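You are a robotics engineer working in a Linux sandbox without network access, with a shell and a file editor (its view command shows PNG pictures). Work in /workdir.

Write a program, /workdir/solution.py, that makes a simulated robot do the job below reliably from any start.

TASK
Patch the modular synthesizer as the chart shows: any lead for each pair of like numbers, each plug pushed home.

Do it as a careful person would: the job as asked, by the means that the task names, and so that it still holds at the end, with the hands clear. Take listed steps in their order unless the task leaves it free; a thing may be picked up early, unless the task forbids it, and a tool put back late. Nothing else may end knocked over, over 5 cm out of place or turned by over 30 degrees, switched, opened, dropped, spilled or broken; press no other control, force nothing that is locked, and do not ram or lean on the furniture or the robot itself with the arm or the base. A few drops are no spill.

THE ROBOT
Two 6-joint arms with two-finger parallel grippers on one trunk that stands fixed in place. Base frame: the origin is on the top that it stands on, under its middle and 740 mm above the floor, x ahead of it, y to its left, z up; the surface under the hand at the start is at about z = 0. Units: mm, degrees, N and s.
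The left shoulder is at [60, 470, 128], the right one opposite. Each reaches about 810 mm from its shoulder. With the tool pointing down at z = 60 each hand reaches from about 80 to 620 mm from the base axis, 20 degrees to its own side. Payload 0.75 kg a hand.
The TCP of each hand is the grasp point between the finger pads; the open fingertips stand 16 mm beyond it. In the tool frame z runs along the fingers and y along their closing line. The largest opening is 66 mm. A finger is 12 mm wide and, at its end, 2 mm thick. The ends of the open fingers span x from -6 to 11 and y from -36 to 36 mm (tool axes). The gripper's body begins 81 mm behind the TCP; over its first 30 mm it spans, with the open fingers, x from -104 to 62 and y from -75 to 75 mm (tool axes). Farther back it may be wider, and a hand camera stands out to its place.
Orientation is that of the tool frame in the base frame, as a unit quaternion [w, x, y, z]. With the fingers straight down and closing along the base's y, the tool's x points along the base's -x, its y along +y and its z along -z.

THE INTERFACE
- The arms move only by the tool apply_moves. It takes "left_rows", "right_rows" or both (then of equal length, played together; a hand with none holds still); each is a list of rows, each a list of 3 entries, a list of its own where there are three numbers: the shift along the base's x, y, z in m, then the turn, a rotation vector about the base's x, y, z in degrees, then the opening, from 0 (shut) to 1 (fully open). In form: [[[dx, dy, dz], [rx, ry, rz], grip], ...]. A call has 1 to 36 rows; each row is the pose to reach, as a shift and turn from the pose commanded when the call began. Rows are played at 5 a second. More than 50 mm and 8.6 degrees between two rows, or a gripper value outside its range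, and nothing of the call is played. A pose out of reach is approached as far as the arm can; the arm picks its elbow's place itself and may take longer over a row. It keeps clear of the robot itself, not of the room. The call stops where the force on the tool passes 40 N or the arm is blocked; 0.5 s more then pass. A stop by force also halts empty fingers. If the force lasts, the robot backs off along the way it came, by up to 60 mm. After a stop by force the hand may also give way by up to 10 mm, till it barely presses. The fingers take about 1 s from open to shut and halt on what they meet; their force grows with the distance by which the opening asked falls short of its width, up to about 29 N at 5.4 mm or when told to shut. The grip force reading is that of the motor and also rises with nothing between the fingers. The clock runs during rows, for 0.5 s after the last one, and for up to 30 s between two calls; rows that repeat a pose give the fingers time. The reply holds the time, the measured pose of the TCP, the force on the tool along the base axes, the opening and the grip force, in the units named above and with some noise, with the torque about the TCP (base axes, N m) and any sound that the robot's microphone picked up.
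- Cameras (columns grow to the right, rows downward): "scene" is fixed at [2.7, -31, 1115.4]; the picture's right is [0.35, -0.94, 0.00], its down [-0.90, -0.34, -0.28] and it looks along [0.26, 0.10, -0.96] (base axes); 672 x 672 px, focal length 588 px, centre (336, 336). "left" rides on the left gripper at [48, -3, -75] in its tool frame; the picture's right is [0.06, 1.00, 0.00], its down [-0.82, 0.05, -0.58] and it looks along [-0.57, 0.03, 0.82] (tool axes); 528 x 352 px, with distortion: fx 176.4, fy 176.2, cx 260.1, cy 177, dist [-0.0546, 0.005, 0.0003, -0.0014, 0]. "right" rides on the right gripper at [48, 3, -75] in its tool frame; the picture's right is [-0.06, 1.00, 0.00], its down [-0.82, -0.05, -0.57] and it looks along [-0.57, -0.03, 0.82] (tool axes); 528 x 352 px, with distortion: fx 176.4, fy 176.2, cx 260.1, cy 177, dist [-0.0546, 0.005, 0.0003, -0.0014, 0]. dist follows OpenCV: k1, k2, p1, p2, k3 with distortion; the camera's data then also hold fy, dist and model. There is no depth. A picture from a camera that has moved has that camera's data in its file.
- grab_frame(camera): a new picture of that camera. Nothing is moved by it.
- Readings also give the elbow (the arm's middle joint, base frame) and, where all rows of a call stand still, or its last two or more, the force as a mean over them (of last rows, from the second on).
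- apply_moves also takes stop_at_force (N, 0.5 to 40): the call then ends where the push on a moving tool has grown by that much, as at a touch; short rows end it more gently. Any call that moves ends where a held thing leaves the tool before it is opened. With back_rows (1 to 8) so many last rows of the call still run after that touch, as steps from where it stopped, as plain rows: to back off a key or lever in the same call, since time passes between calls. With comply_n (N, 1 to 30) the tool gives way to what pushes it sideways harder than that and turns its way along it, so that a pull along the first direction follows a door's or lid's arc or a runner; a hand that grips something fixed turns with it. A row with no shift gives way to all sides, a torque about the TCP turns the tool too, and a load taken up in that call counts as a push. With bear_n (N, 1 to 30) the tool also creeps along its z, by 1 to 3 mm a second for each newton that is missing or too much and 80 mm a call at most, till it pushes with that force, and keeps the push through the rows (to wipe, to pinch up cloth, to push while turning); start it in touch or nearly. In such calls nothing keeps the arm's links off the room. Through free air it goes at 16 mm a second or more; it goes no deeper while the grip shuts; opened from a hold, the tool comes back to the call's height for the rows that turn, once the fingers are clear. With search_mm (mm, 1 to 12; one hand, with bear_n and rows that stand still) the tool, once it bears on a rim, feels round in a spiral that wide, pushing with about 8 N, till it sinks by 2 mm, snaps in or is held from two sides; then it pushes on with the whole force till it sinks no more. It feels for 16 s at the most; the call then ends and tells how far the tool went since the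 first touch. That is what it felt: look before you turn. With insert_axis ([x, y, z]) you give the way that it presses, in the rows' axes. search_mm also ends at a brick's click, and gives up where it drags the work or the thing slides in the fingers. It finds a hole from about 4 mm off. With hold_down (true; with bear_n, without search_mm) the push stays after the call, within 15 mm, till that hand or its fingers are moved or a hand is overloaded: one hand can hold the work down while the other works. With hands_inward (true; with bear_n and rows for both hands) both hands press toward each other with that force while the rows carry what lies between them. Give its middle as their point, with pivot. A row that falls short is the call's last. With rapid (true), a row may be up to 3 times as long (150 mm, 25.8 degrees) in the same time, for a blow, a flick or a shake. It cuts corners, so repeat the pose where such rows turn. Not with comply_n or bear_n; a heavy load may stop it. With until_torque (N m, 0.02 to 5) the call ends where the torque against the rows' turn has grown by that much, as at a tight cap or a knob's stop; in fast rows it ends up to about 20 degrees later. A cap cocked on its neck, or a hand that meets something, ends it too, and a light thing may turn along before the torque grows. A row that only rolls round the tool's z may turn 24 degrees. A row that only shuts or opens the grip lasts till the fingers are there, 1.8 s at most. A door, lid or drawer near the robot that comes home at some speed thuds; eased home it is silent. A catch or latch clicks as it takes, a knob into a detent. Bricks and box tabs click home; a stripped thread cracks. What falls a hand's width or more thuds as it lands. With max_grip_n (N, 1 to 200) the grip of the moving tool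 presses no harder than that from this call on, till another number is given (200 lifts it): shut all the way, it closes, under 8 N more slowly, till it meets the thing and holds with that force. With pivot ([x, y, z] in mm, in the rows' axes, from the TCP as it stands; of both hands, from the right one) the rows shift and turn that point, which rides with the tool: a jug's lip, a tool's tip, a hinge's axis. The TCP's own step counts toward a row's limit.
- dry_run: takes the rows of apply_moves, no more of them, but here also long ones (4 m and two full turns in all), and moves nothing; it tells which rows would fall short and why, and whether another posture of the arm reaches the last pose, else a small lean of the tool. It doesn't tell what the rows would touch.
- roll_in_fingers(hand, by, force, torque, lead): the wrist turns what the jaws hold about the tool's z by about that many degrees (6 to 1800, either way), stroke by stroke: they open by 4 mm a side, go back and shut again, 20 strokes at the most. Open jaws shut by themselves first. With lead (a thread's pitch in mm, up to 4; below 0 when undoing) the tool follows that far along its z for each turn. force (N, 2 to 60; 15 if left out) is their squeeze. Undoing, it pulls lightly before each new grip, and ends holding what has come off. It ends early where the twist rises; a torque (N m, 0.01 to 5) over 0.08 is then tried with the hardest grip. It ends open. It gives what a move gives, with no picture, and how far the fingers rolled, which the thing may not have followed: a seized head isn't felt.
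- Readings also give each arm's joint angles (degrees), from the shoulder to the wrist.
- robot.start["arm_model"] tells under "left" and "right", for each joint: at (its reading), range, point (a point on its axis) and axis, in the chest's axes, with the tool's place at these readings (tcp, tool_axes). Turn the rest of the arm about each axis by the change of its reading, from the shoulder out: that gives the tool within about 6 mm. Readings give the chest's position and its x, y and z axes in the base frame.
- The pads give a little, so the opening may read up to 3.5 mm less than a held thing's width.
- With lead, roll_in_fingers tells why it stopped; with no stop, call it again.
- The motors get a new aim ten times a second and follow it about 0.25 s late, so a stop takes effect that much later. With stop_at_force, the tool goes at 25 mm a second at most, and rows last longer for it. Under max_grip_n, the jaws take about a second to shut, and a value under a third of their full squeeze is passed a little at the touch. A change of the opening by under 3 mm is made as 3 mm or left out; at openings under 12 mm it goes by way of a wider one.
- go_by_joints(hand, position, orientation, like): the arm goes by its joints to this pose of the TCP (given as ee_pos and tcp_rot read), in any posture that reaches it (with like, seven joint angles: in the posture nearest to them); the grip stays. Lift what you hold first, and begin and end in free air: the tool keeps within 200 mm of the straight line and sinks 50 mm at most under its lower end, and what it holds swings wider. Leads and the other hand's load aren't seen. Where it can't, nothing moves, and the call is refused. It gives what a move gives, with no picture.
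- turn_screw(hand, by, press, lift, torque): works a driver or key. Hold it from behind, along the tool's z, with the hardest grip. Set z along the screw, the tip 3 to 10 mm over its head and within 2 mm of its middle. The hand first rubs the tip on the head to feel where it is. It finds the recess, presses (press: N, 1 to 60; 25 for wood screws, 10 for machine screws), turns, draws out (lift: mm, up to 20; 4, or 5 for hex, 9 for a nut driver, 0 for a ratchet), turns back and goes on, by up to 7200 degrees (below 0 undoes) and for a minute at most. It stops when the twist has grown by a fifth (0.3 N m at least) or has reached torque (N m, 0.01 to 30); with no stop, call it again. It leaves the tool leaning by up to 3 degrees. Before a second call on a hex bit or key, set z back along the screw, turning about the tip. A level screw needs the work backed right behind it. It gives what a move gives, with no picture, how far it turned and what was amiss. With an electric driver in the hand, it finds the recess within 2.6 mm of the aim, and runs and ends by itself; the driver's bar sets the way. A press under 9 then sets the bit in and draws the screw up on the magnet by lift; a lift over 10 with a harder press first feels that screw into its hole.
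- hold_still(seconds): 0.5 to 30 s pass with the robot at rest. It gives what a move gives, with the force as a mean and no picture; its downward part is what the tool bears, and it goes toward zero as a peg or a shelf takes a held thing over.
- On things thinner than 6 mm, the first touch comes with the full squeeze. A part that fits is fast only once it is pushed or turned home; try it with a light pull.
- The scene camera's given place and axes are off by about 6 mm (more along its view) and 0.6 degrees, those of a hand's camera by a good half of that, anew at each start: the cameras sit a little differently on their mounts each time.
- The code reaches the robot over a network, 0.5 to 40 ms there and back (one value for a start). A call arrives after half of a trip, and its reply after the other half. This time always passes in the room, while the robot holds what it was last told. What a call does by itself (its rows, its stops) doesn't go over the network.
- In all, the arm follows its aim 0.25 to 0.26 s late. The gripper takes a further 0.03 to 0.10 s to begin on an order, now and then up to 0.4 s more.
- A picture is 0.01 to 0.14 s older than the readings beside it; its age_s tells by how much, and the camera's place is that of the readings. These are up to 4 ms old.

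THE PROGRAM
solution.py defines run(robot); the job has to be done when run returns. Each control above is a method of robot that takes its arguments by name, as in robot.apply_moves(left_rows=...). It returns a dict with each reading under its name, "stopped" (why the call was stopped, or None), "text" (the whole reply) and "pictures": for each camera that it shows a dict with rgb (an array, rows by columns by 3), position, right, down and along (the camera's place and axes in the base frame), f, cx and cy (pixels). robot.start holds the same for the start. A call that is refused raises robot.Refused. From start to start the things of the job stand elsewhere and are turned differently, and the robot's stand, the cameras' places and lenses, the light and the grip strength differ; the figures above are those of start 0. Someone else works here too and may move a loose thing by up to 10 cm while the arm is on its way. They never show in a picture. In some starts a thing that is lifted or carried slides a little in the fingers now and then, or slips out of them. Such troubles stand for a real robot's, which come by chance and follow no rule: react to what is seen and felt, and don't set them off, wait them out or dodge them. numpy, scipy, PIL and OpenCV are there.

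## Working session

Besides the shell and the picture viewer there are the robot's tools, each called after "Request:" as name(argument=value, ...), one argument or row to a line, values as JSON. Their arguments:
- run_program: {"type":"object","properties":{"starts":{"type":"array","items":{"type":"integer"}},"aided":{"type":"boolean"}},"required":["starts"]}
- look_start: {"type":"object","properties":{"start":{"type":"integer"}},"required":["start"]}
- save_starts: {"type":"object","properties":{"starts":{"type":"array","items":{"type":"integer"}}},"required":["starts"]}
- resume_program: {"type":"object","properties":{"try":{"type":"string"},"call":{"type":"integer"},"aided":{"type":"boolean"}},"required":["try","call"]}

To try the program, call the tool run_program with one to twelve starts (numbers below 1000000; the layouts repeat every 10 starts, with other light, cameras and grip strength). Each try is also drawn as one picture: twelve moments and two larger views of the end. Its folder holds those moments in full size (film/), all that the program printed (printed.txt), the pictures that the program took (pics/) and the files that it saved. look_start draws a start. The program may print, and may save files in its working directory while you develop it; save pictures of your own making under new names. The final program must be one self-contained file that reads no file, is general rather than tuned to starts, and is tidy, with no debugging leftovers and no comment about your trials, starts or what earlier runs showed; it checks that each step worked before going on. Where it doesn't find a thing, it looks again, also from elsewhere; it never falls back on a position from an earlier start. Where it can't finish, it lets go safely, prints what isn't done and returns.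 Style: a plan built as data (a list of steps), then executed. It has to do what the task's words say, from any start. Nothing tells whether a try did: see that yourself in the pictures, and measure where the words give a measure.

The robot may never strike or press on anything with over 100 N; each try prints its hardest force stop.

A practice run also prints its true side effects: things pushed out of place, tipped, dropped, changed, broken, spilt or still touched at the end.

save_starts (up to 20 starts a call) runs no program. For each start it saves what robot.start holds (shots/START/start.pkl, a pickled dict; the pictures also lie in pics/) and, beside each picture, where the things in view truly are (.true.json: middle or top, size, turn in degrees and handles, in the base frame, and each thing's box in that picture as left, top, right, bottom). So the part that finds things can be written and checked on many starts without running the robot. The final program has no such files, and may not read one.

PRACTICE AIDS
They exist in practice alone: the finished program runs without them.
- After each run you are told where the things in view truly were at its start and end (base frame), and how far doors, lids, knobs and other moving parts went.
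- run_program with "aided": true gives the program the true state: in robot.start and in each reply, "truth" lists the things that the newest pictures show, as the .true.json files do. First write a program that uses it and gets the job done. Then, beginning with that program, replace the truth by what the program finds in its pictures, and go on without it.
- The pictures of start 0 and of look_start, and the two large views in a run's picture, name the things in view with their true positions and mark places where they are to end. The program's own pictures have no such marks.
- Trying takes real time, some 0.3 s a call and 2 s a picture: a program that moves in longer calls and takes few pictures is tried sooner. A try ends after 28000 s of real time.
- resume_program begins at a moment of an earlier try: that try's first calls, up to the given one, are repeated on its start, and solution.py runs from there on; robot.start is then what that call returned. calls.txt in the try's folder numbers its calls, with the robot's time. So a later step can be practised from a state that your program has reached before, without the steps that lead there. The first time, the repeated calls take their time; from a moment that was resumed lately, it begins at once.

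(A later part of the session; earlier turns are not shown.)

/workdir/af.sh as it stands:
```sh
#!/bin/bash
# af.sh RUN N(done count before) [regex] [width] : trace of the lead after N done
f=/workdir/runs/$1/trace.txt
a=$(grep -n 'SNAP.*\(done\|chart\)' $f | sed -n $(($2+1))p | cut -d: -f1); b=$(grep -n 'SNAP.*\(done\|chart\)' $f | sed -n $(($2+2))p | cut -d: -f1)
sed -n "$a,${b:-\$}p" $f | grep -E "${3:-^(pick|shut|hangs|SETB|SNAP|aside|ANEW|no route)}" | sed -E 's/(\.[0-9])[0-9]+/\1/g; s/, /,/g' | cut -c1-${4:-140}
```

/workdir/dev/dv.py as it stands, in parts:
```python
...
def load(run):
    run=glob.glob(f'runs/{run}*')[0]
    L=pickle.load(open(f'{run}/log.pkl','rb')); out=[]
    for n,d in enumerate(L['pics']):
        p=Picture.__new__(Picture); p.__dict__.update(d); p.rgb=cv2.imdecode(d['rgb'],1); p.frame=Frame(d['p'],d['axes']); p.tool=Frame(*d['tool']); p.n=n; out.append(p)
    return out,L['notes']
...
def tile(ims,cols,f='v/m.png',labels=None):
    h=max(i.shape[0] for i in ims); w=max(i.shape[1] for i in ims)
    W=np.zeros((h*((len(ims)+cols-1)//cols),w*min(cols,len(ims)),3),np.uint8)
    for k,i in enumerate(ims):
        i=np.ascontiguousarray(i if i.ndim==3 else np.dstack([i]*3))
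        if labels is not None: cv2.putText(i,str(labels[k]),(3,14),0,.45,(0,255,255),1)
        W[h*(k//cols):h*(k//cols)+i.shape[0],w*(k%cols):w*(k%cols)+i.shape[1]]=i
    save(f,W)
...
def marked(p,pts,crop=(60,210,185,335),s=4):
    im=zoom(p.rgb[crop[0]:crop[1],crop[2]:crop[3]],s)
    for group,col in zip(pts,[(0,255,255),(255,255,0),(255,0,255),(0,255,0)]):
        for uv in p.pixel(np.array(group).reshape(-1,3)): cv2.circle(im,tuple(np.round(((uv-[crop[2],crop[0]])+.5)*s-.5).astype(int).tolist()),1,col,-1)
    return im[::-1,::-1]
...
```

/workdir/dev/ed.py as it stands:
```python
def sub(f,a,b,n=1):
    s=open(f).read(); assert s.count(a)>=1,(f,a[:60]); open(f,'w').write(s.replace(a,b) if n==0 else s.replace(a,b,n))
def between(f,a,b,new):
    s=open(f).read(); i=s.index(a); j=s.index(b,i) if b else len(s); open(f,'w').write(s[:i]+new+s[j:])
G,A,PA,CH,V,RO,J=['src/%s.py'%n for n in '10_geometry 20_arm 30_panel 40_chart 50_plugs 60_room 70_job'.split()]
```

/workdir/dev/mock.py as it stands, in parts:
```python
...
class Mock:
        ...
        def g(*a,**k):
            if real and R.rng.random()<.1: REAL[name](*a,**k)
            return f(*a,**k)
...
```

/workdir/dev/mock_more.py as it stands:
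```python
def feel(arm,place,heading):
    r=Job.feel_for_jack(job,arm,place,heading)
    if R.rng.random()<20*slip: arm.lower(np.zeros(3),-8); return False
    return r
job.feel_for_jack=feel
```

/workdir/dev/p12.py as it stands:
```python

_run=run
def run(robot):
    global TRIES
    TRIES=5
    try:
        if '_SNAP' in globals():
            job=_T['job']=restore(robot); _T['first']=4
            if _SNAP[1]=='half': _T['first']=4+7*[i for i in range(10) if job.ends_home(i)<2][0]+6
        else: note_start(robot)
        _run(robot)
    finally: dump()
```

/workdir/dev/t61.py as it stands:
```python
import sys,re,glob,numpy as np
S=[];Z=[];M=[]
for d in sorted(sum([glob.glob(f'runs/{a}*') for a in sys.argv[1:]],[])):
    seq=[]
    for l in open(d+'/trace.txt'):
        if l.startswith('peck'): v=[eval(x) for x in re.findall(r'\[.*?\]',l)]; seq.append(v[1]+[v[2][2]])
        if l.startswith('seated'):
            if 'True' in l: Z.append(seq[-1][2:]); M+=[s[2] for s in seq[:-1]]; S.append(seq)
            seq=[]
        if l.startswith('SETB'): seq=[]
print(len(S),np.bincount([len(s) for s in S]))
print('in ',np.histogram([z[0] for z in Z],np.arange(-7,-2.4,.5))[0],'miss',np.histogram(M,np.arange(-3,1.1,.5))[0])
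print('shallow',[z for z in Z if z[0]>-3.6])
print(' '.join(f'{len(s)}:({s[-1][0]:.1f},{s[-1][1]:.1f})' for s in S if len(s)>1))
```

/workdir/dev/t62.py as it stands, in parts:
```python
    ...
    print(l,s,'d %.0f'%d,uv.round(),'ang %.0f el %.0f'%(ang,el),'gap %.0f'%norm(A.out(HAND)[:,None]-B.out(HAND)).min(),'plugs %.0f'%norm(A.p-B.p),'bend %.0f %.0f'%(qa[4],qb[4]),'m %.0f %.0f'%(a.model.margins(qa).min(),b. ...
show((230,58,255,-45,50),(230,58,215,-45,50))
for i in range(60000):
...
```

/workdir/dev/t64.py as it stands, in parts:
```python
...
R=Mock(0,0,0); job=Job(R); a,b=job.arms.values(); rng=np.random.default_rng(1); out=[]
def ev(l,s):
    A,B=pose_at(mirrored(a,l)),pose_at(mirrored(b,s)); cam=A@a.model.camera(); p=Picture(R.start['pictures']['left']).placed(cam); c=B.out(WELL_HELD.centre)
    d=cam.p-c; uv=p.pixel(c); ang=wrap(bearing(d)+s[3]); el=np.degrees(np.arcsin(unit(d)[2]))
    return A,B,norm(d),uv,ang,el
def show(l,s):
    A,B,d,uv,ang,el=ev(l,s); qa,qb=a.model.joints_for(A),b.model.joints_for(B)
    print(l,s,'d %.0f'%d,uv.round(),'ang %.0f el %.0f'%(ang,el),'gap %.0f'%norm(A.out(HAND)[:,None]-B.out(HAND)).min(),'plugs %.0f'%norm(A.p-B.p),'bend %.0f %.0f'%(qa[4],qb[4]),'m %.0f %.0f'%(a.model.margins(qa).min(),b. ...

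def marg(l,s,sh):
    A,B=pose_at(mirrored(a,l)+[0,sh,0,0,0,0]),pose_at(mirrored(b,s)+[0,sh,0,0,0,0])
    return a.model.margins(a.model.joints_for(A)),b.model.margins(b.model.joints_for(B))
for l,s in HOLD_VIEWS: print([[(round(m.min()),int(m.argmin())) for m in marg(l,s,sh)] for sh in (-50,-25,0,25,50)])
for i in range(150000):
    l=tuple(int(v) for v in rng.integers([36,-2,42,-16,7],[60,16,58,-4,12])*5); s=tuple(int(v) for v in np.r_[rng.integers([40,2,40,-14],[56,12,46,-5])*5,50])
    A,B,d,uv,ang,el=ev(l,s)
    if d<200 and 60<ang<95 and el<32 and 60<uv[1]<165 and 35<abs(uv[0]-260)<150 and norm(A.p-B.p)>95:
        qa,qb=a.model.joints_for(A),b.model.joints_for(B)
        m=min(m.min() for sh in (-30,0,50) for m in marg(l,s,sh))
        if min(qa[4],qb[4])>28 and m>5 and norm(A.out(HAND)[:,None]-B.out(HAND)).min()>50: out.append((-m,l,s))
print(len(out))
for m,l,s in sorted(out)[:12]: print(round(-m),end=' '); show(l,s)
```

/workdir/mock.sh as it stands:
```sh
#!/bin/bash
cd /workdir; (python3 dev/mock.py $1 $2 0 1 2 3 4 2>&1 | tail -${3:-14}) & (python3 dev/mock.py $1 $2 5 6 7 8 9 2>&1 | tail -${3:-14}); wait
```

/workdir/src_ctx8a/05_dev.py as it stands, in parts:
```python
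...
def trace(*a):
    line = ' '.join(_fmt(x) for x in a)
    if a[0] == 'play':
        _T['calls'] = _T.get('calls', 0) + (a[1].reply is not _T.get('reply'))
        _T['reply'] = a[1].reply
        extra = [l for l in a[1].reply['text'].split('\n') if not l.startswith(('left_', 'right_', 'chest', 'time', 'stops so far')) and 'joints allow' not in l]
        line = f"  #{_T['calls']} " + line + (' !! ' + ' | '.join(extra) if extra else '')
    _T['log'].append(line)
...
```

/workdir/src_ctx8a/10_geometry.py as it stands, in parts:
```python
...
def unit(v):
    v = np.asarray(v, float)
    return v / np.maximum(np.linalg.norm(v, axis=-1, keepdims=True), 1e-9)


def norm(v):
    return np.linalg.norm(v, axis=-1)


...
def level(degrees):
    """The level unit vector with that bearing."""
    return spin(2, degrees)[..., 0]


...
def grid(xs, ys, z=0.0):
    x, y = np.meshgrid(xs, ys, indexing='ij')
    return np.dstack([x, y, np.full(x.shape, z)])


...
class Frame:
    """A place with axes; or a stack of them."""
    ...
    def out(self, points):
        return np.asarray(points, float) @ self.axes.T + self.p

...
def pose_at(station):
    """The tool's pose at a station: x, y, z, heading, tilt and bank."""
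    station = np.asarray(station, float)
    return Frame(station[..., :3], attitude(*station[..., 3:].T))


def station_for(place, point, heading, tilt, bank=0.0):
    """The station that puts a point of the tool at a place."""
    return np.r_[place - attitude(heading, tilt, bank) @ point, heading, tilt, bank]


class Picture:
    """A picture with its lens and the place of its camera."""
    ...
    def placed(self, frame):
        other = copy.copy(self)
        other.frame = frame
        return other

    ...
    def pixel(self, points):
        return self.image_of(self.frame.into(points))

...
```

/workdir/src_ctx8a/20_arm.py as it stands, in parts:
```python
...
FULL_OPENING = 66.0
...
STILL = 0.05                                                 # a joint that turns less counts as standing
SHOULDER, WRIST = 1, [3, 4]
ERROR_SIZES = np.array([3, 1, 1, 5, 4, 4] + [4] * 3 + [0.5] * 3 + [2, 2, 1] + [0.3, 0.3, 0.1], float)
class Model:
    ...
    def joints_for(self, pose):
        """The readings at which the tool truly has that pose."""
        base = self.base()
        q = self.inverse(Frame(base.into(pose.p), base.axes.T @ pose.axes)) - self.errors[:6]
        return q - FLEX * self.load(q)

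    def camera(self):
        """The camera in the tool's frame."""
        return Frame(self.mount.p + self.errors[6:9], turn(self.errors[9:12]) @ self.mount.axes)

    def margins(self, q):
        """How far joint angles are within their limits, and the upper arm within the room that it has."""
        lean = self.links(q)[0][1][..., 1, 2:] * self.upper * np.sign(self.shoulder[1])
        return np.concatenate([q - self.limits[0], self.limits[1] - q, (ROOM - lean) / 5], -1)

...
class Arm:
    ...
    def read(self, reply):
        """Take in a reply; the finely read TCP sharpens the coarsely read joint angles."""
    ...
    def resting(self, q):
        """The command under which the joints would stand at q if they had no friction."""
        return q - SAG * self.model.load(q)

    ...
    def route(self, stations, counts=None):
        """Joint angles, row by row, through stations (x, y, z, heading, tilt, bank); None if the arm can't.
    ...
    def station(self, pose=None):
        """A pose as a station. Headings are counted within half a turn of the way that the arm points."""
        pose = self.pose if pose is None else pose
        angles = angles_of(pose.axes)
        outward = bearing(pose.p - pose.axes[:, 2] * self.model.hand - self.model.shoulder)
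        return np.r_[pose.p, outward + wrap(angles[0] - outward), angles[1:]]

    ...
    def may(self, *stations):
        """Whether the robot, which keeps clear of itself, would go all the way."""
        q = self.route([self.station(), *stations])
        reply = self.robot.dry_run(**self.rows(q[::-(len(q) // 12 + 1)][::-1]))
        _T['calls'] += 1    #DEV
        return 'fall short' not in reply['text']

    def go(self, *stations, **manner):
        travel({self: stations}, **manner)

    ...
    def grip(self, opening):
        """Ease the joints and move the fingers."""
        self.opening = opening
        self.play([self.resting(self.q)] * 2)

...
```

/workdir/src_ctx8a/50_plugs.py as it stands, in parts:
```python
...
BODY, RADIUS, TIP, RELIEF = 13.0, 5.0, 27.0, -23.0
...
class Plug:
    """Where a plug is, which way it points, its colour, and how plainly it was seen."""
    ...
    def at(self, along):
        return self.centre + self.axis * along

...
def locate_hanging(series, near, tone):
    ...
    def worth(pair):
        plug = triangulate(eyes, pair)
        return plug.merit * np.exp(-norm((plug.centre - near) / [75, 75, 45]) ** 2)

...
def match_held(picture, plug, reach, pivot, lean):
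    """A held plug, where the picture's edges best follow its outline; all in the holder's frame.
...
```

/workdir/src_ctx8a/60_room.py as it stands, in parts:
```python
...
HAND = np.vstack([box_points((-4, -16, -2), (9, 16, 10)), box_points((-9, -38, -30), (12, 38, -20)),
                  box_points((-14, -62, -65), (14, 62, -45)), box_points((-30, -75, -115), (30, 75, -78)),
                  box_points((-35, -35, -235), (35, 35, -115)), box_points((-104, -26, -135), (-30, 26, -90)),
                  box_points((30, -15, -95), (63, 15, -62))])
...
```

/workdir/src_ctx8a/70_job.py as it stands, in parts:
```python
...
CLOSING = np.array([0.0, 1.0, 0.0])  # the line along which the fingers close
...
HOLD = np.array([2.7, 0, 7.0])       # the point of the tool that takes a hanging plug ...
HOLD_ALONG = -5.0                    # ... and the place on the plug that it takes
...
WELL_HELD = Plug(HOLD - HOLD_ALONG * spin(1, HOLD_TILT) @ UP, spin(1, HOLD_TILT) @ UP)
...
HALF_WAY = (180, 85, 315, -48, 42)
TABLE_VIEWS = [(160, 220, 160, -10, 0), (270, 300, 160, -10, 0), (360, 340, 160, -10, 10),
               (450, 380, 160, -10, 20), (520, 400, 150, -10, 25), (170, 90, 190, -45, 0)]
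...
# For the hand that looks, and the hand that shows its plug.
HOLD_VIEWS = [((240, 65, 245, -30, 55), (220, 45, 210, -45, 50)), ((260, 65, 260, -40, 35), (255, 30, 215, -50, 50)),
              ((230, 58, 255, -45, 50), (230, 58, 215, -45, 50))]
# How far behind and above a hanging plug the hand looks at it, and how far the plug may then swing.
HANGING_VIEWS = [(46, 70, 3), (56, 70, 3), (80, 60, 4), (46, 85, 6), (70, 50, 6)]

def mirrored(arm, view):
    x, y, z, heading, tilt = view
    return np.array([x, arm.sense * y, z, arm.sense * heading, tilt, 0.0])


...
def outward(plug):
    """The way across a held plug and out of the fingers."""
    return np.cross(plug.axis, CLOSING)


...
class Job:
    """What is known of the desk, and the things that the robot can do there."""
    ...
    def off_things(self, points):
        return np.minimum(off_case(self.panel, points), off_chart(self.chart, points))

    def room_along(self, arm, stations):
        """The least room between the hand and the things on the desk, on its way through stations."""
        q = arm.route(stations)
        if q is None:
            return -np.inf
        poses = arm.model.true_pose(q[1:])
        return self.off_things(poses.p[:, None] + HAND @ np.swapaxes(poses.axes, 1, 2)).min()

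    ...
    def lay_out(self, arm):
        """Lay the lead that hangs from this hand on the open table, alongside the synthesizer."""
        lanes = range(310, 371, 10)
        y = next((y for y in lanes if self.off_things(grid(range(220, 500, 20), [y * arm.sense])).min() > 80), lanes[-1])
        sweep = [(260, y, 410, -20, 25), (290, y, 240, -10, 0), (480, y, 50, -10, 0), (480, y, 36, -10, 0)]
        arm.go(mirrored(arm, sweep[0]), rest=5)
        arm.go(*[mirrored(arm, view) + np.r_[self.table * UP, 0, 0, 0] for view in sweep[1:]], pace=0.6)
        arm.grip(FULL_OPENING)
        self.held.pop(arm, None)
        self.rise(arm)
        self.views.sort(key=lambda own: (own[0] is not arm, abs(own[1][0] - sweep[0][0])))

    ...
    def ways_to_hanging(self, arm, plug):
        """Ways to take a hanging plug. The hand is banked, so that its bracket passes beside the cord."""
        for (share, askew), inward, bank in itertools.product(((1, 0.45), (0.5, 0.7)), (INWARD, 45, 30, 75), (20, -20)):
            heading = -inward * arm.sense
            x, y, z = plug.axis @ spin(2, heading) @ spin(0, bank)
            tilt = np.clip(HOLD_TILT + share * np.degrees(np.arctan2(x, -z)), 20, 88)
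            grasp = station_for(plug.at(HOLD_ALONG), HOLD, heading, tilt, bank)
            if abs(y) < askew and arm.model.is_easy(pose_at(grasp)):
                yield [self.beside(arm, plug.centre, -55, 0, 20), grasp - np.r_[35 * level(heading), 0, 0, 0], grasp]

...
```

```bash
cd /workdir && python3 - <<'E'
exec(open('dev/ed.py').read())
between(J,'        lanes = range(310','        arm.grip(FULL_OPENING)\n        self.held.pop','''        lanes = range(330, 381, 10)
        y = next((y for y in lanes if self.off_things(grid(range(300, 540, 20), [y * arm.sense])).min() > 80), lanes[-1])
        sweep = [mirrored(arm, (x, y, self.table + z, -10, tilt)) for x, z, tilt in LAYING]
        arm.go(sweep[0], rest=5)
        arm.go(*sweep[1:], pace=0.6)
''')
sub(J,"TABLE_VIEWS = ","LAYING = [(320, 430, 22), (335, 240, 0), (510, 50, 0), (510, 36, 0)]    # x, height and tilt\nTABLE_VIEWS = ")
sub(A,'''would go all the way."""
        q = self.route([self.station(), *stations])
''','''would go all the way, even with the elbow bent a little more."""
        q = self.resting(self.route([self.station(), *stations])) + 2 * np.eye(6)[ELBOW]
''')
sub(A,"SHOULDER, WRIST = 1, [3, 4]","SHOULDER, ELBOW, WRIST = 1, 2, [3, 4]")
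E
cat >> dev/mock_more.py <<'E'
if os.environ.get('CORD'):
    def search(take):
        if take is not dv.BY_CORD and not getattr(R,'laid',0): return None
        r=Job.search(job,take)
        if r: R.laid=take is dv.BY_CORD
        return r
    job.search=search
E
CORD=1 ./mock.sh 0.0 0 | cut -c1-170
cat > dev/t67.py <<'E'
import sys,re,glob,numpy as np
np.set_printoptions(precision=2,suppress=True)
D=[];S=[]
for d in sorted(sum([glob.glob(f'runs/{a}*') for a in sys.argv[1:]],[])):
    for l in open(d+'/trace.txt'):
        if l.startswith('aside'): v=[eval(x) for x in re.findall(r'\[.*?\]',l)]; D.append(v[3]); S.append(v[2]+v[1])
D=np.array(D);S=np.array(S); m=np.median(D,1); E=D-m[:,None]
print(len(D),'dev from median: mean',E.mean(0),'sd',E.std(0),'>2',(abs(E)>2).sum(0),'>3',(abs(E)>3).sum(0),'median',m.mean(),m.std())
E
python3 dev/t67.py 043; python3 dev/t61.py 043
```

```text
Giving up: no free lead is to be had.
Not done: the lead between jack 2 of row 2 and jack 10 of row 2
0 0 seated 18 t 1453 slips 0 laid 9 room 2.0 take_lead/lay/lay_out/go/travel gap 48.0 plug_first/come_over/travel
    SETBACKtake_lead9nofreeleadistobehad
    SETBACKtake_lead9nofreeleadistobehad
1 1 seated 20 t 1258 slips 0 laid 10 room 3.0 take_lead/lay/lay_out/go/travel gap 49.0 plug_first/come_over/travel
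2 2 seated 20 t 1248 slips 0 laid 10 room 11.0 take_lead/search/search/pick/feel_down/lower/nudge/play gap 48.0 check_panel/travel
3 3 seated 20 t 1262 slips 0 laid 10 room 20.0 take_lead/lay/lay_out/go/travel gap 40.0 plug_first/plug_in/go/travel
4 4 seated 20 t 1260 slips 0 laid 10 room 27.0 take_lead/lay/lay_out/go/travel gap 51.0 check_panel/travel
5 5 seated 20 t 1257 slips 0 laid 10 room 2.0 take_lead/lay/lay_out/go/travel gap 51.0 check_panel/travel
Giving up: no free lead is to be had.
Not done: the lead between jack 1 of row 2 and jack 5 of row 2
Not done: the lead between jack 2 of row 2 and jack 10 of row 2
6 6 seated 16 t 1325 slips 0 laid 8 room 6.0 take_lead/lay/lay_out/go/travel gap 46.0 check_panel/travel
    SETBACKtake_lead8nofreeleadistobehad
    SETBACKtake_lead8nofreeleadistobehad
7 7 seated 20 t 1248 slips 0 laid 10 room 34.0 take_lead/lay/lay_out/go/travel gap 43.0 plug_first/plug_in/go/travel
8 8 seated 20 t 1268 slips 0 laid 10 room 7.0 take_lead/search/search/pick/feel_down/lower/nudge/play gap 50.0 check_panel/travel
Giving up: no free lead is to be had.
Not done: the lead between jack 2 of row 2 and jack 10 of row 2
9 9 seated 18 t 1453 slips 0 laid 9 room 11.0 take_lead/lay/lay_out/go/travel gap 46.0 plug_first/come_over/travel
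    SETBACKtake_lead9nofreeleadistobehad
    SETBACKtake_lead9nofreeleadistobehad
196 dev from median: mean [-0.21  1.49 -0.09] sd [0.72 3.26 0.43] >2 [ 4 52  1] >3 [ 2 41  0] median -1.2660204081632656 1.747268854115788
185 [  0 170  11   4]
in  [  1   8   8  45 109  10   1   0   0] miss [0 1 4 7 4 2 1 0]
shallow []
2:(0.1,-0.2) 2:(-0.6,0.3) 2:(1.9,-0.7) 2:(0.7,0.1) 2:(-0.6,0.1) 3:(0.5,0.1) 2:(-0.9,-0.0) 3:(3.0,-0.3) 3:(-0.5,0.3) 2:(0.4,0.3) 2:(1.9,0.2) 3:(3.4,-0.3) 2:(1.2,0.1) 2:(-0.3,-0.1) 2:(-0.1,-0.2)
```

```bash
cd /workdir && ./af.sh 043_start65 6 '^(aside|hangs|hanging|ANEW|SETB|shut)' 110 | head -40; echo; ./af.sh 043_start63 4 '^(aside|hold|peck|SETB|seated)' 100; echo; ./af.sh 043_start68 2 '^(aside|hold|peck|SETB|seated)' 100
```

```text
shut 9.2
hanging 0.2 0.7 0.5
hangs [-3.5,4.0,45.3] [-3.7,0.8] 2.2 0.4 
hanging 0.4 0.7 0.6
hangs [-1.3,-1.2,14.6] [-1.2,1.1] 0.4 0.5 
shut 9.0
aside right [0.6,0.5,0.6] [6.0,-1.3] [53.7,53.3,52.1] [1.0,0.8,1.3]
aside left [0.5,0.5,0.5] [-0.5,0.4] [50.4,41.5,42.4] [0.0,8.8,5.7]
ANEW left
hanging 0.0 0.5 0.2
hanging 0.0 0.5 0.0
hanging 0.0 0.0 0.0
hanging 0.0 0.4 0.2
hanging 0.0 0.0 0.0
SETBACK check_holds 6 no plug is seen hanging still
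hanging 0.0 0.4 0.1
hanging 0.0 0.4 0.2
hanging 0.0 0.0 0.0
hanging 0.0 0.4 0.4
hanging 0.0 0.3 0.0
SETBACK take_other_end 6 no plug is seen hanging still
hanging 0.1 0.4 0.3
hangs [-6.1,-0.6,49.2] [25.8,-18.6] 0.8 0.2 
hanging 0.1 0.4 0.3
hangs [-2.6,-0.1,16.4] [26.5,-18.4] 0.3 0.1 
shut 10.2
aside right [0.6,0.5,0.6] [5.6,-1.4] [54.1,56.8,52.9] [-0.8,-2.0,0.1]
aside left [0.5,0.4,0.5] [-0.0,4.4] [52.0,54.9,53.4] [0.7,-0.5,0.9]

hold 0.7 [5.4,-0.8] 0.5 51.9 8.8 
aside left [0.7,0.6,0.6] [4.8,-1.0] [54.5,55.6,54.2] [-2.0,-2.5,-1.4]
hold 0.7 [-0.1,-0.1] 0.4 52.9 9.1 
aside right [0.6,0.5,0.5] [1.2,-0.1] [56.0,53.7,55.8] [-0.2,1.4,-0.4]
hold 0.6 [4.8,-1.3] -0.2 54.5 8.6 
peck [0.0,0.0] [0.1,-2.0,-0.4] [-2.5,3.7,8.0]
peck [0.0,0.0] [1.2,-0.8,-1.3] [-2.5,4.3,6.1]
peck [-0.5,0.5] [0.4,0.0,-5.0] [0.1,1.5,4.6]
seated 1 True
hold 0.6 [1.2,-0.2] -0.1 55.8 9.1 
peck [0.0,0.0] [0.8,2.4,-0.3] [-1.1,-10.5,6.9]
peck [0.0,0.0] [2.6,-0.2,-3.1] [-0.2,-2.1,3.4]
peck [0.0,0.0] [1.4,-0.0,-1.1] [1.1,-6.8,4.1]
peck [-1.0,0.0] [-2.4,1.0,-0.4] [-0.1,-6.2,4.6]
peck [-0.5,0.0] [-0.4,0.5,-0.3] [0.8,-2.0,4.5]
peck [-1.0,-1.0] [-0.9,0.3,-0.3] [-0.4,-3.4,5.2]
SETBACK plug_second 4 a plug does not find its jack
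hold 0.7 [1.2,0.4] 0.6 55.8 9.1 
aside right [0.6,0.5,0.6] [1.7,0.2] [58.5,67.9,60.0] [-1.9,4.0,-2.8]
hold 0.6 [1.7,-0.0] -0.3 60.0 9.1 
peck [0.0,0.0] [0.6,-0.3,-4.4] [-1.1,-1.4,6.9]
seated 12 True

hold 0.7 [5.7,-2.3] -1.5 52.2 8.8 
aside right [0.6,0.6,0.6] [5.1,-2.4] [53.1,52.2,53.1] [-1.1,-0.5,-1.0]
hold 0.7 [1.1,-1.3] -0.4 52.8 9.1 
aside left [0.5,0.5,0.5] [1.3,-1.2] [53.1,43.8,47.5] [-2.6,6.8,3.0]
hold 0.7 [5.1,-2.1] 0.3 53.1 8.6 
peck [0.0,0.0] [0.3,-0.2,-6.3] [-0.7,-1.5,4.6]
seated 8 True
hold 0.5 [1.3,0.3] 1.5 47.5 9.1 
peck [0.0,0.0] [0.3,1.4,-2.6] [-2.0,5.4,6.6]
peck [0.0,-0.5] [-0.3,-1.0,-2.9] [-1.8,4.8,6.3]
peck [1.5,0.0] [1.4,0.7,-2.8] [-1.6,1.6,7.0]
peck [-1.5,0.0] [-1.4,0.6,-3.0] [-1.1,6.3,6.3]
peck [1.5,-0.5] [1.6,-1.5,-3.0] [-2.3,3.6,6.1]
peck [-2.5,-0.5] [-2.3,-0.8,-3.2] [-1.3,5.7,6.2]
SETBACK plug_second 2 a plug does not find its jack
hold 0.6 [1.3,-1.7] -2.0 47.5 9.0 
aside left [0.5,0.4,0.5] [-1.8,-2.0] [61.0,55.2,59.4] [-10.4,-5.4,-10.1]
hold 0.7 [-1.8,-2.0] 0.0 59.4 9.0 
peck [0.0,0.0] [0.4,0.2,-4.6] [-1.2,3.9,7.0]
seated 7 True
```

```bash
cd /workdir && cat > dev/t68.py <<'E'
import sys; sys.path.insert(0,'dev')
from dv import *
def crop(p,was,fit,s=5,r=28):
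    c=p.pixel(was.at(2)).round().astype(int); cr=(c[1]-r-6,c[1]+r+6,c[0]-r+6,c[0]+r-6)
    return marked(p,[[fit.at(a) for a in (-23,-13,13,27)]],cr,s)
ims=[];lab=[]
for run in sys.argv[1:]:
    P,N=load(run); F=N['face']
    for i in range(0,len(F),3):
        ps=[P[f[0]].placed(Frame(f[1],f[2])) for f in F[i:i+3]]; was=Plug(F[i][3],F[i][4])
        seen=[match_held(p,was,(5,13),CLOSING,22) for p in ps]; d=np.array([(p.at(TIP)-was.at(TIP))@outward(was) for p in seen])
        if abs(d[0]-d[2])>2.5:
            ims+=[crop(p,was,g,4) for p,g in zip(ps,seen)]; lab+=[f'{run[9:]} {p.n} {x:.1f}' for p,x in zip(ps,d)]
tile(ims,6,labels=lab)
E
python3 dev/t68.py 043_start65 043_start68 043_start59 043_start64
```

```text
(no output)
```

View /workdir/v/m.png

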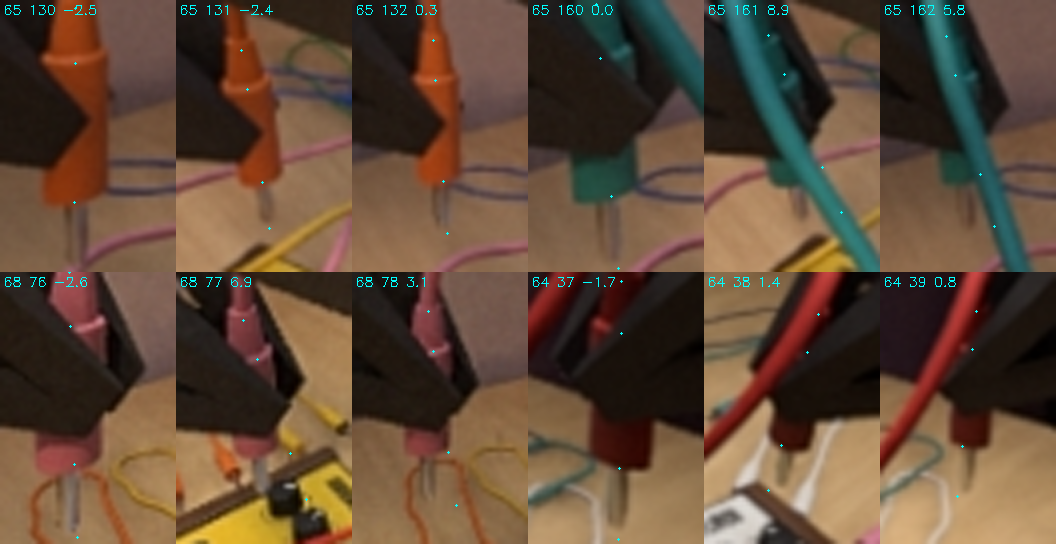

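```bash
cd /workdir && python3 - <<'E'
s=open('dev/t62.py').read()
i=s.index('show((230')
s=s[:i]+'''
def marg(l,s,sh):
    A,B=pose_at(mirrored(a,l)+[*sh,0,0,0,0]),pose_at(mirrored(b,s)+[*sh,0,0,0,0])
    return a.model.margins(a.model.joints_for(A)),b.model.margins(b.model.joints_for(B))
P0=Picture(R.start['pictures']['left'])
def mag(l,s):
    A,B=pose_at(mirrored(a,l)),pose_at(mirrored(b,s)); p=P0.placed(A@a.model.camera()); g=WELL_HELD
    u=unit(p.pixel(B.out(g.at(20)))-p.pixel(B.out(g.at(19)))); v=p.pixel(B.out(g.at(20)+outward(g)))-p.pixel(B.out(g.at(20)))
    return abs(u[0]*v[1]-u[1]*v[0])
print([round(mag(*v),2) for v in HOLD_VIEWS])
for i in range(200000):
    l=tuple(int(v) for v in rng.integers([42,6,42,-10,7],[60,18,54,-2,13])*5); s=tuple(int(v) for v in np.r_[rng.integers([40,2,41,-13],[56,12,46,-5])*5,50])
    A,B,d,uv,ang,el=ev(l,s)
    if d<185 and 58<ang<95 and el<20 and 70<uv[1]<175 and 90<abs(uv[0]-260)<190 and norm(A.p-B.p)>95:
        qa,qb=a.model.joints_for(A),b.model.joints_for(B)
        m=min(m.min() for sh in ((35,-20),(0,0),(35,42)) for m in marg(l,s,sh))
        if min(qa[4],qb[4])>28 and m>4 and norm(A.out(HAND)[:,None]-B.out(HAND)).min()>50: out.append((-mag(l,s),l,s))
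print(len(out))
for m,l,s in sorted(out)[:60:5]: print(round(-m,2),end=' '); show(l,s)
'''
open('dev/t64.py','w').write(s)
E
python3 dev/t64.py; python3 - <<'E'
import re,glob,numpy as np
H=[]
for d in sorted(glob.glob('/workdir/runs/043*')):
    k=0
    for l in open(d+'/trace.txt'):
        if re.match('SNAP.*one',l): k=2
        if l.startswith('aside') and k:
            k-=1; v=[eval(x) for x in re.findall(r'\[.*?\]',l)]; H.append([k,*v[1],np.median(v[2])])
H=np.array(H)
for k in (1,0): h=H[H[:,0]==k,1:]; print(len(h),h.mean(0).round(1),h.std(0).round(1),h.min(0),h.max(0))
E
```

```text
[np.float64(1.53), np.float64(1.03), np.float64(0.99)]
2567
2.02 (280, 70, 255, -30, 50) (230, 40, 225, -35, 50) d 162 [71. 98.] ang 66 el 19 gap 51 plugs 124 bend 50 49 m 13 16
1.99 (255, 65, 245, -30, 60) (210, 40, 210, -45, 50) d 155 [72. 81.] ang 59 el 15 gap 56 plugs 119 bend 49 39 m 12 13
1.95 (270, 45, 250, -45, 55) (200, 40, 215, -30, 50) d 153 [80. 84.] ang 59 el 19 gap 52 plugs 116 bend 34 56 m 11 18
1.94 (260, 75, 255, -20, 55) (235, 40, 220, -50, 50) d 161 [78. 89.] ang 63 el 18 gap 54 plugs 123 bend 61 33 m 15 12
1.92 (265, 70, 245, -35, 55) (210, 30, 215, -40, 50) d 155 [76. 94.] ang 58 el 17 gap 55 plugs 118 bend 43 45 m 10 16
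1.91 (285, 60, 245, -35, 60) (235, 50, 205, -35, 50) d 166 [78. 79.] ang 64 el 16 gap 57 plugs 127 bend 39 45 m 12 15
1.91 (290, 85, 245, -35, 55) (235, 25, 210, -35, 50) d 166 [73. 90.] ang 63 el 17 gap 59 plugs 128 bend 39 47 m 9 20
1.9 (260, 55, 250, -35, 55) (210, 40, 220, -40, 50) d 151 [89. 95.] ang 60 el 17 gap 50 plugs 111 bend 45 45 m 12 14
1.89 (280, 50, 245, -40, 55) (220, 50, 210, -30, 50) d 162 [83. 90.] ang 64 el 18 gap 53 plugs 122 bend 37 53 m 13 17
1.88 (285, 80, 215, -20, 55) (260, 35, 225, -55, 50) d 153 [ 72. 161.] ang 58 el 1 gap 51 plugs 118 bend 53 28 m 17 13
1.88 (290, 65, 225, -30, 50) (245, 50, 225, -40, 50) d 160 [ 70. 148.] ang 63 el 8 gap 52 plugs 123 bend 46 42 m 15 13
1.87 (275, 80, 210, -30, 60) (235, 50, 210, -30, 50) d 176 [ 71. 143.] ang 73 el 2 gap 56 plugs 136 bend 43 51 m 12 17
97 [ 5.2 -1.4 53. ] [1.2 1.1 1.9] [-2.03 -4.08 47.74] [ 9.57  1.84 61.93]
97 [-0.5  0.7 54.3] [1.6 1.5 2.5] [-2.86 -2.47 42.4 ] [ 7.64  4.44 59.36]
```

```bash
cd /workdir && cat > dev/t69.py <<'E'
import sys; sys.path.insert(0,'dev')
from dv import *
P,N=load(sys.argv[1]); H=N['hang2']; ims=[]; lab=[]
for i in map(int,sys.argv[2:]):
    for s in H[i][0]:
        p=P[s[0]]; ims.append(marked(p,[[H[i][1]]],(0,230,110,410),1.1)); lab.append(f'{i} {p.n}')
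tile(ims,4,labels=lab); print(len(H))
E
grep -E '^hanging' runs/043_start65/trace.txt | cat -n | sed -n 9,22p | tr -s ' \t' ' ' | tr '\n' ';'; python3 dev/t69.py 043_start65 10 12 17 20
```

```text
 9 hanging 0.07 0.50 0.27; 10 hanging 0.01 0.50 0.09; 11 hanging 0.00 0.06 0.05; 12 hanging 0.06 0.48 0.28; 13 hanging 0.00 0.07 0.04; 14 hanging 0.02 0.48 0.13; 15 hanging 0.06 0.47 0.20; 16 hanging 0.00 0.06 0.05; 17 hanging 0.07 0.49 0.47; 18 hanging 0.02 0.37 0.06; 19 hanging 0.10 0.45 0.35; 20 hanging 0.16 0.43 0.33; 21 hanging 0.61 0.65 0.71; 22 hanging 0.53 0.71 0.71;23
```

View /workdir/v/m.png

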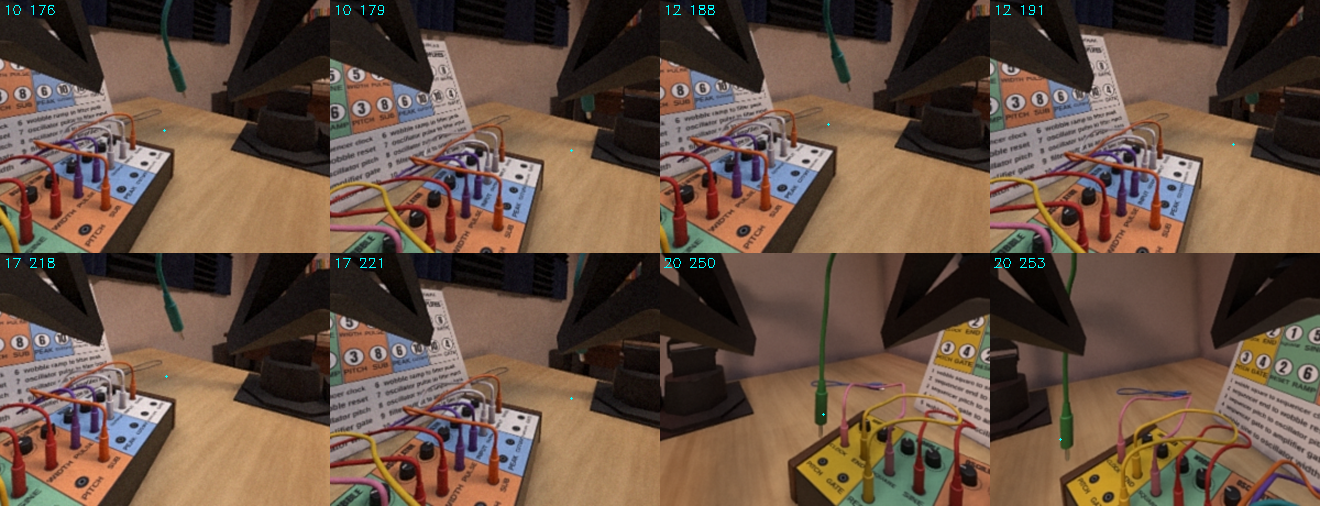

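```bash
cd /workdir && python3 - <<'E'
exec(open('dev/ed.py').read())
between(J,'HOLD_VIEWS = ','# How far behind','''HOLD_VIEWS = [((290, 65, 225, -30, 50), (245, 50, 225, -40, 50)), ((285, 60, 255, -35, 60), (235, 50, 215, -35, 50)),
              ((240, 65, 250, -30, 55), (220, 45, 215, -45, 50))]
''')
between(J,'HANGING_VIEWS = ','\n','HANGING_VIEWS = [(46, 70, 3), (50, 100, 3), (56, 70, 4), (50, 120, 5), (80, 60, 6), (46, 85, 6)]')
sub(V,'[75, 75, 45]','[75, 75, 55]')
sub(J,"grasp = station_for(plug.at(HOLD_ALONG), HOLD, heading, tilt, bank)","grasp = station_for(plug.at(HOLD_ALONG) - 2 * level(heading), HOLD, heading, tilt, bank)")
sub(J,"LAYING = [(320, 430, 22), (335, 240, 0), (510, 50, 0), (510, 36, 0)]    # x, height and tilt\n","")
between(J,'        lanes = range(330','        arm.grip(FULL_OPENING)\n        self.held.pop','''        def room(sweep):
            lane = np.linspace(sweep[0], sweep[-1], 10)[:, :3] * [1, 1, 0]
            return min(self.off_things(lane).min(), 3 * self.room_along(arm, sweep), 80)

        sweep = max(([mirrored(arm, (x, y, self.table + z, -10, tilt))
                      for x, z, tilt in ((320, 430, 22), (335, 240, 0), (end, 50, 15), (end, 36, 15))]
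                     for y in range(330, 381, 10) for end in (510, 480, 450)), key=room)
        arm.go(sweep[0], rest=5)
        arm.go(*sweep[1:], pace=0.6)
''')
E
CORD=1 ./mock.sh 0.0 0 | grep seated | cut -c1-170; ./mock.sh 0.01 300 30 | grep -vE 'Not done|SETBACK' | cut -c1-170
```

```text
0 0 seated 18 t 1442 slips 0 laid 9 room 5.0 take_lead/search/search/pick/feel_down/lower/nudge/play gap 41.0 check_panel/travel
1 1 seated 20 t 1242 slips 0 laid 10 room 33.0 take_lead/lay/lay_out/go/travel gap 39.0 check_panel/travel
2 2 seated 20 t 1226 slips 0 laid 10 room 11.0 take_lead/search/search/pick/feel_down/lower/nudge/play gap 41.0 check_panel/travel
3 3 seated 20 t 1248 slips 0 laid 10 room 29.0 take_lead/lay/lay_out/go/travel gap 40.0 check_panel/travel
4 4 seated 20 t 1248 slips 0 laid 10 room 31.0 take_lead/lay/lay_out/go/travel gap 39.0 check_panel/travel
5 5 seated 20 t 1244 slips 0 laid 10 room 19.0 take_lead/search/search/pick/go/travel gap 39.0 check_panel/travel
6 6 seated 16 t 1307 slips 0 laid 8 room 32.0 take_lead/lay/lay_out/go/travel gap 42.0 check_panel/travel
7 7 seated 20 t 1235 slips 0 laid 10 room 38.0 take_lead/lay/lay_out/go/travel gap 39.0 check_panel/travel
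8 8 seated 20 t 1256 slips 0 laid 10 room 7.0 take_lead/search/search/pick/feel_down/lower/nudge/play gap 39.0 check_panel/travel
9 9 seated 18 t 1441 slips 0 laid 9 room 32.0 take_lead/lay/lay_out/go/travel gap 39.0 check_panel/travel
0 300 seated 20 t 1185 slips 5 laid 0 room 24.0 recover/grip/play gap 30.0 check_holds/show_hold/travel
1 301 seated 20 t 1186 slips 7 laid 0 room 23.0 recover/grip/play gap 39.0 check_panel/travel
2 302 seated 20 t 1362 slips 8 laid 0 room 3.0 take_lead/search/pick/feel_down/lower/nudge/play gap 41.0 check_panel/travel
3 303 seated 20 t 1227 slips 4 laid 0 room 24.0 recover/grip/play gap 40.0 check_panel/travel
4 304 seated 20 t 1261 slips 8 laid 0 room 23.0 recover/grip/play gap 39.0 check_panel/travel
5 305 seated 20 t 1210 slips 2 laid 0 room 23.0 recover/grip/play gap 39.0 check_panel/travel
Giving up: no free lead is to be had.
6 306 seated 18 t 2001 slips 6 laid 0 room 24.0 recover/grip/play gap 42.0 check_panel/travel
7 307 seated 20 t 1054 slips 7 laid 0 room 24.0 recover/grip/play gap 39.0 check_panel/travel
8 308 seated 20 t 1371 slips 10 laid 0 room 6.0 take_lead/search/pick/feel_down/lower/nudge/play gap 39.0 check_panel/travel
9 309 seated 20 t 1282 slips 3 laid 0 room 24.0 recover/grip/play gap 39.0 check_panel/travel
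```

```bash
cd /workdir && sed -i 's/(end, 50, 15), (end, 36, 15)/(end, 55, 15), (end, 40, 15)/' src/70_job.py && ./mock.sh 0.0 0 | grep -c 'seated 20' && ./mk.sh dev/p12.py && rm -rf src_ctx8a && cp -r src src_ctx8a
```

```text
9
```

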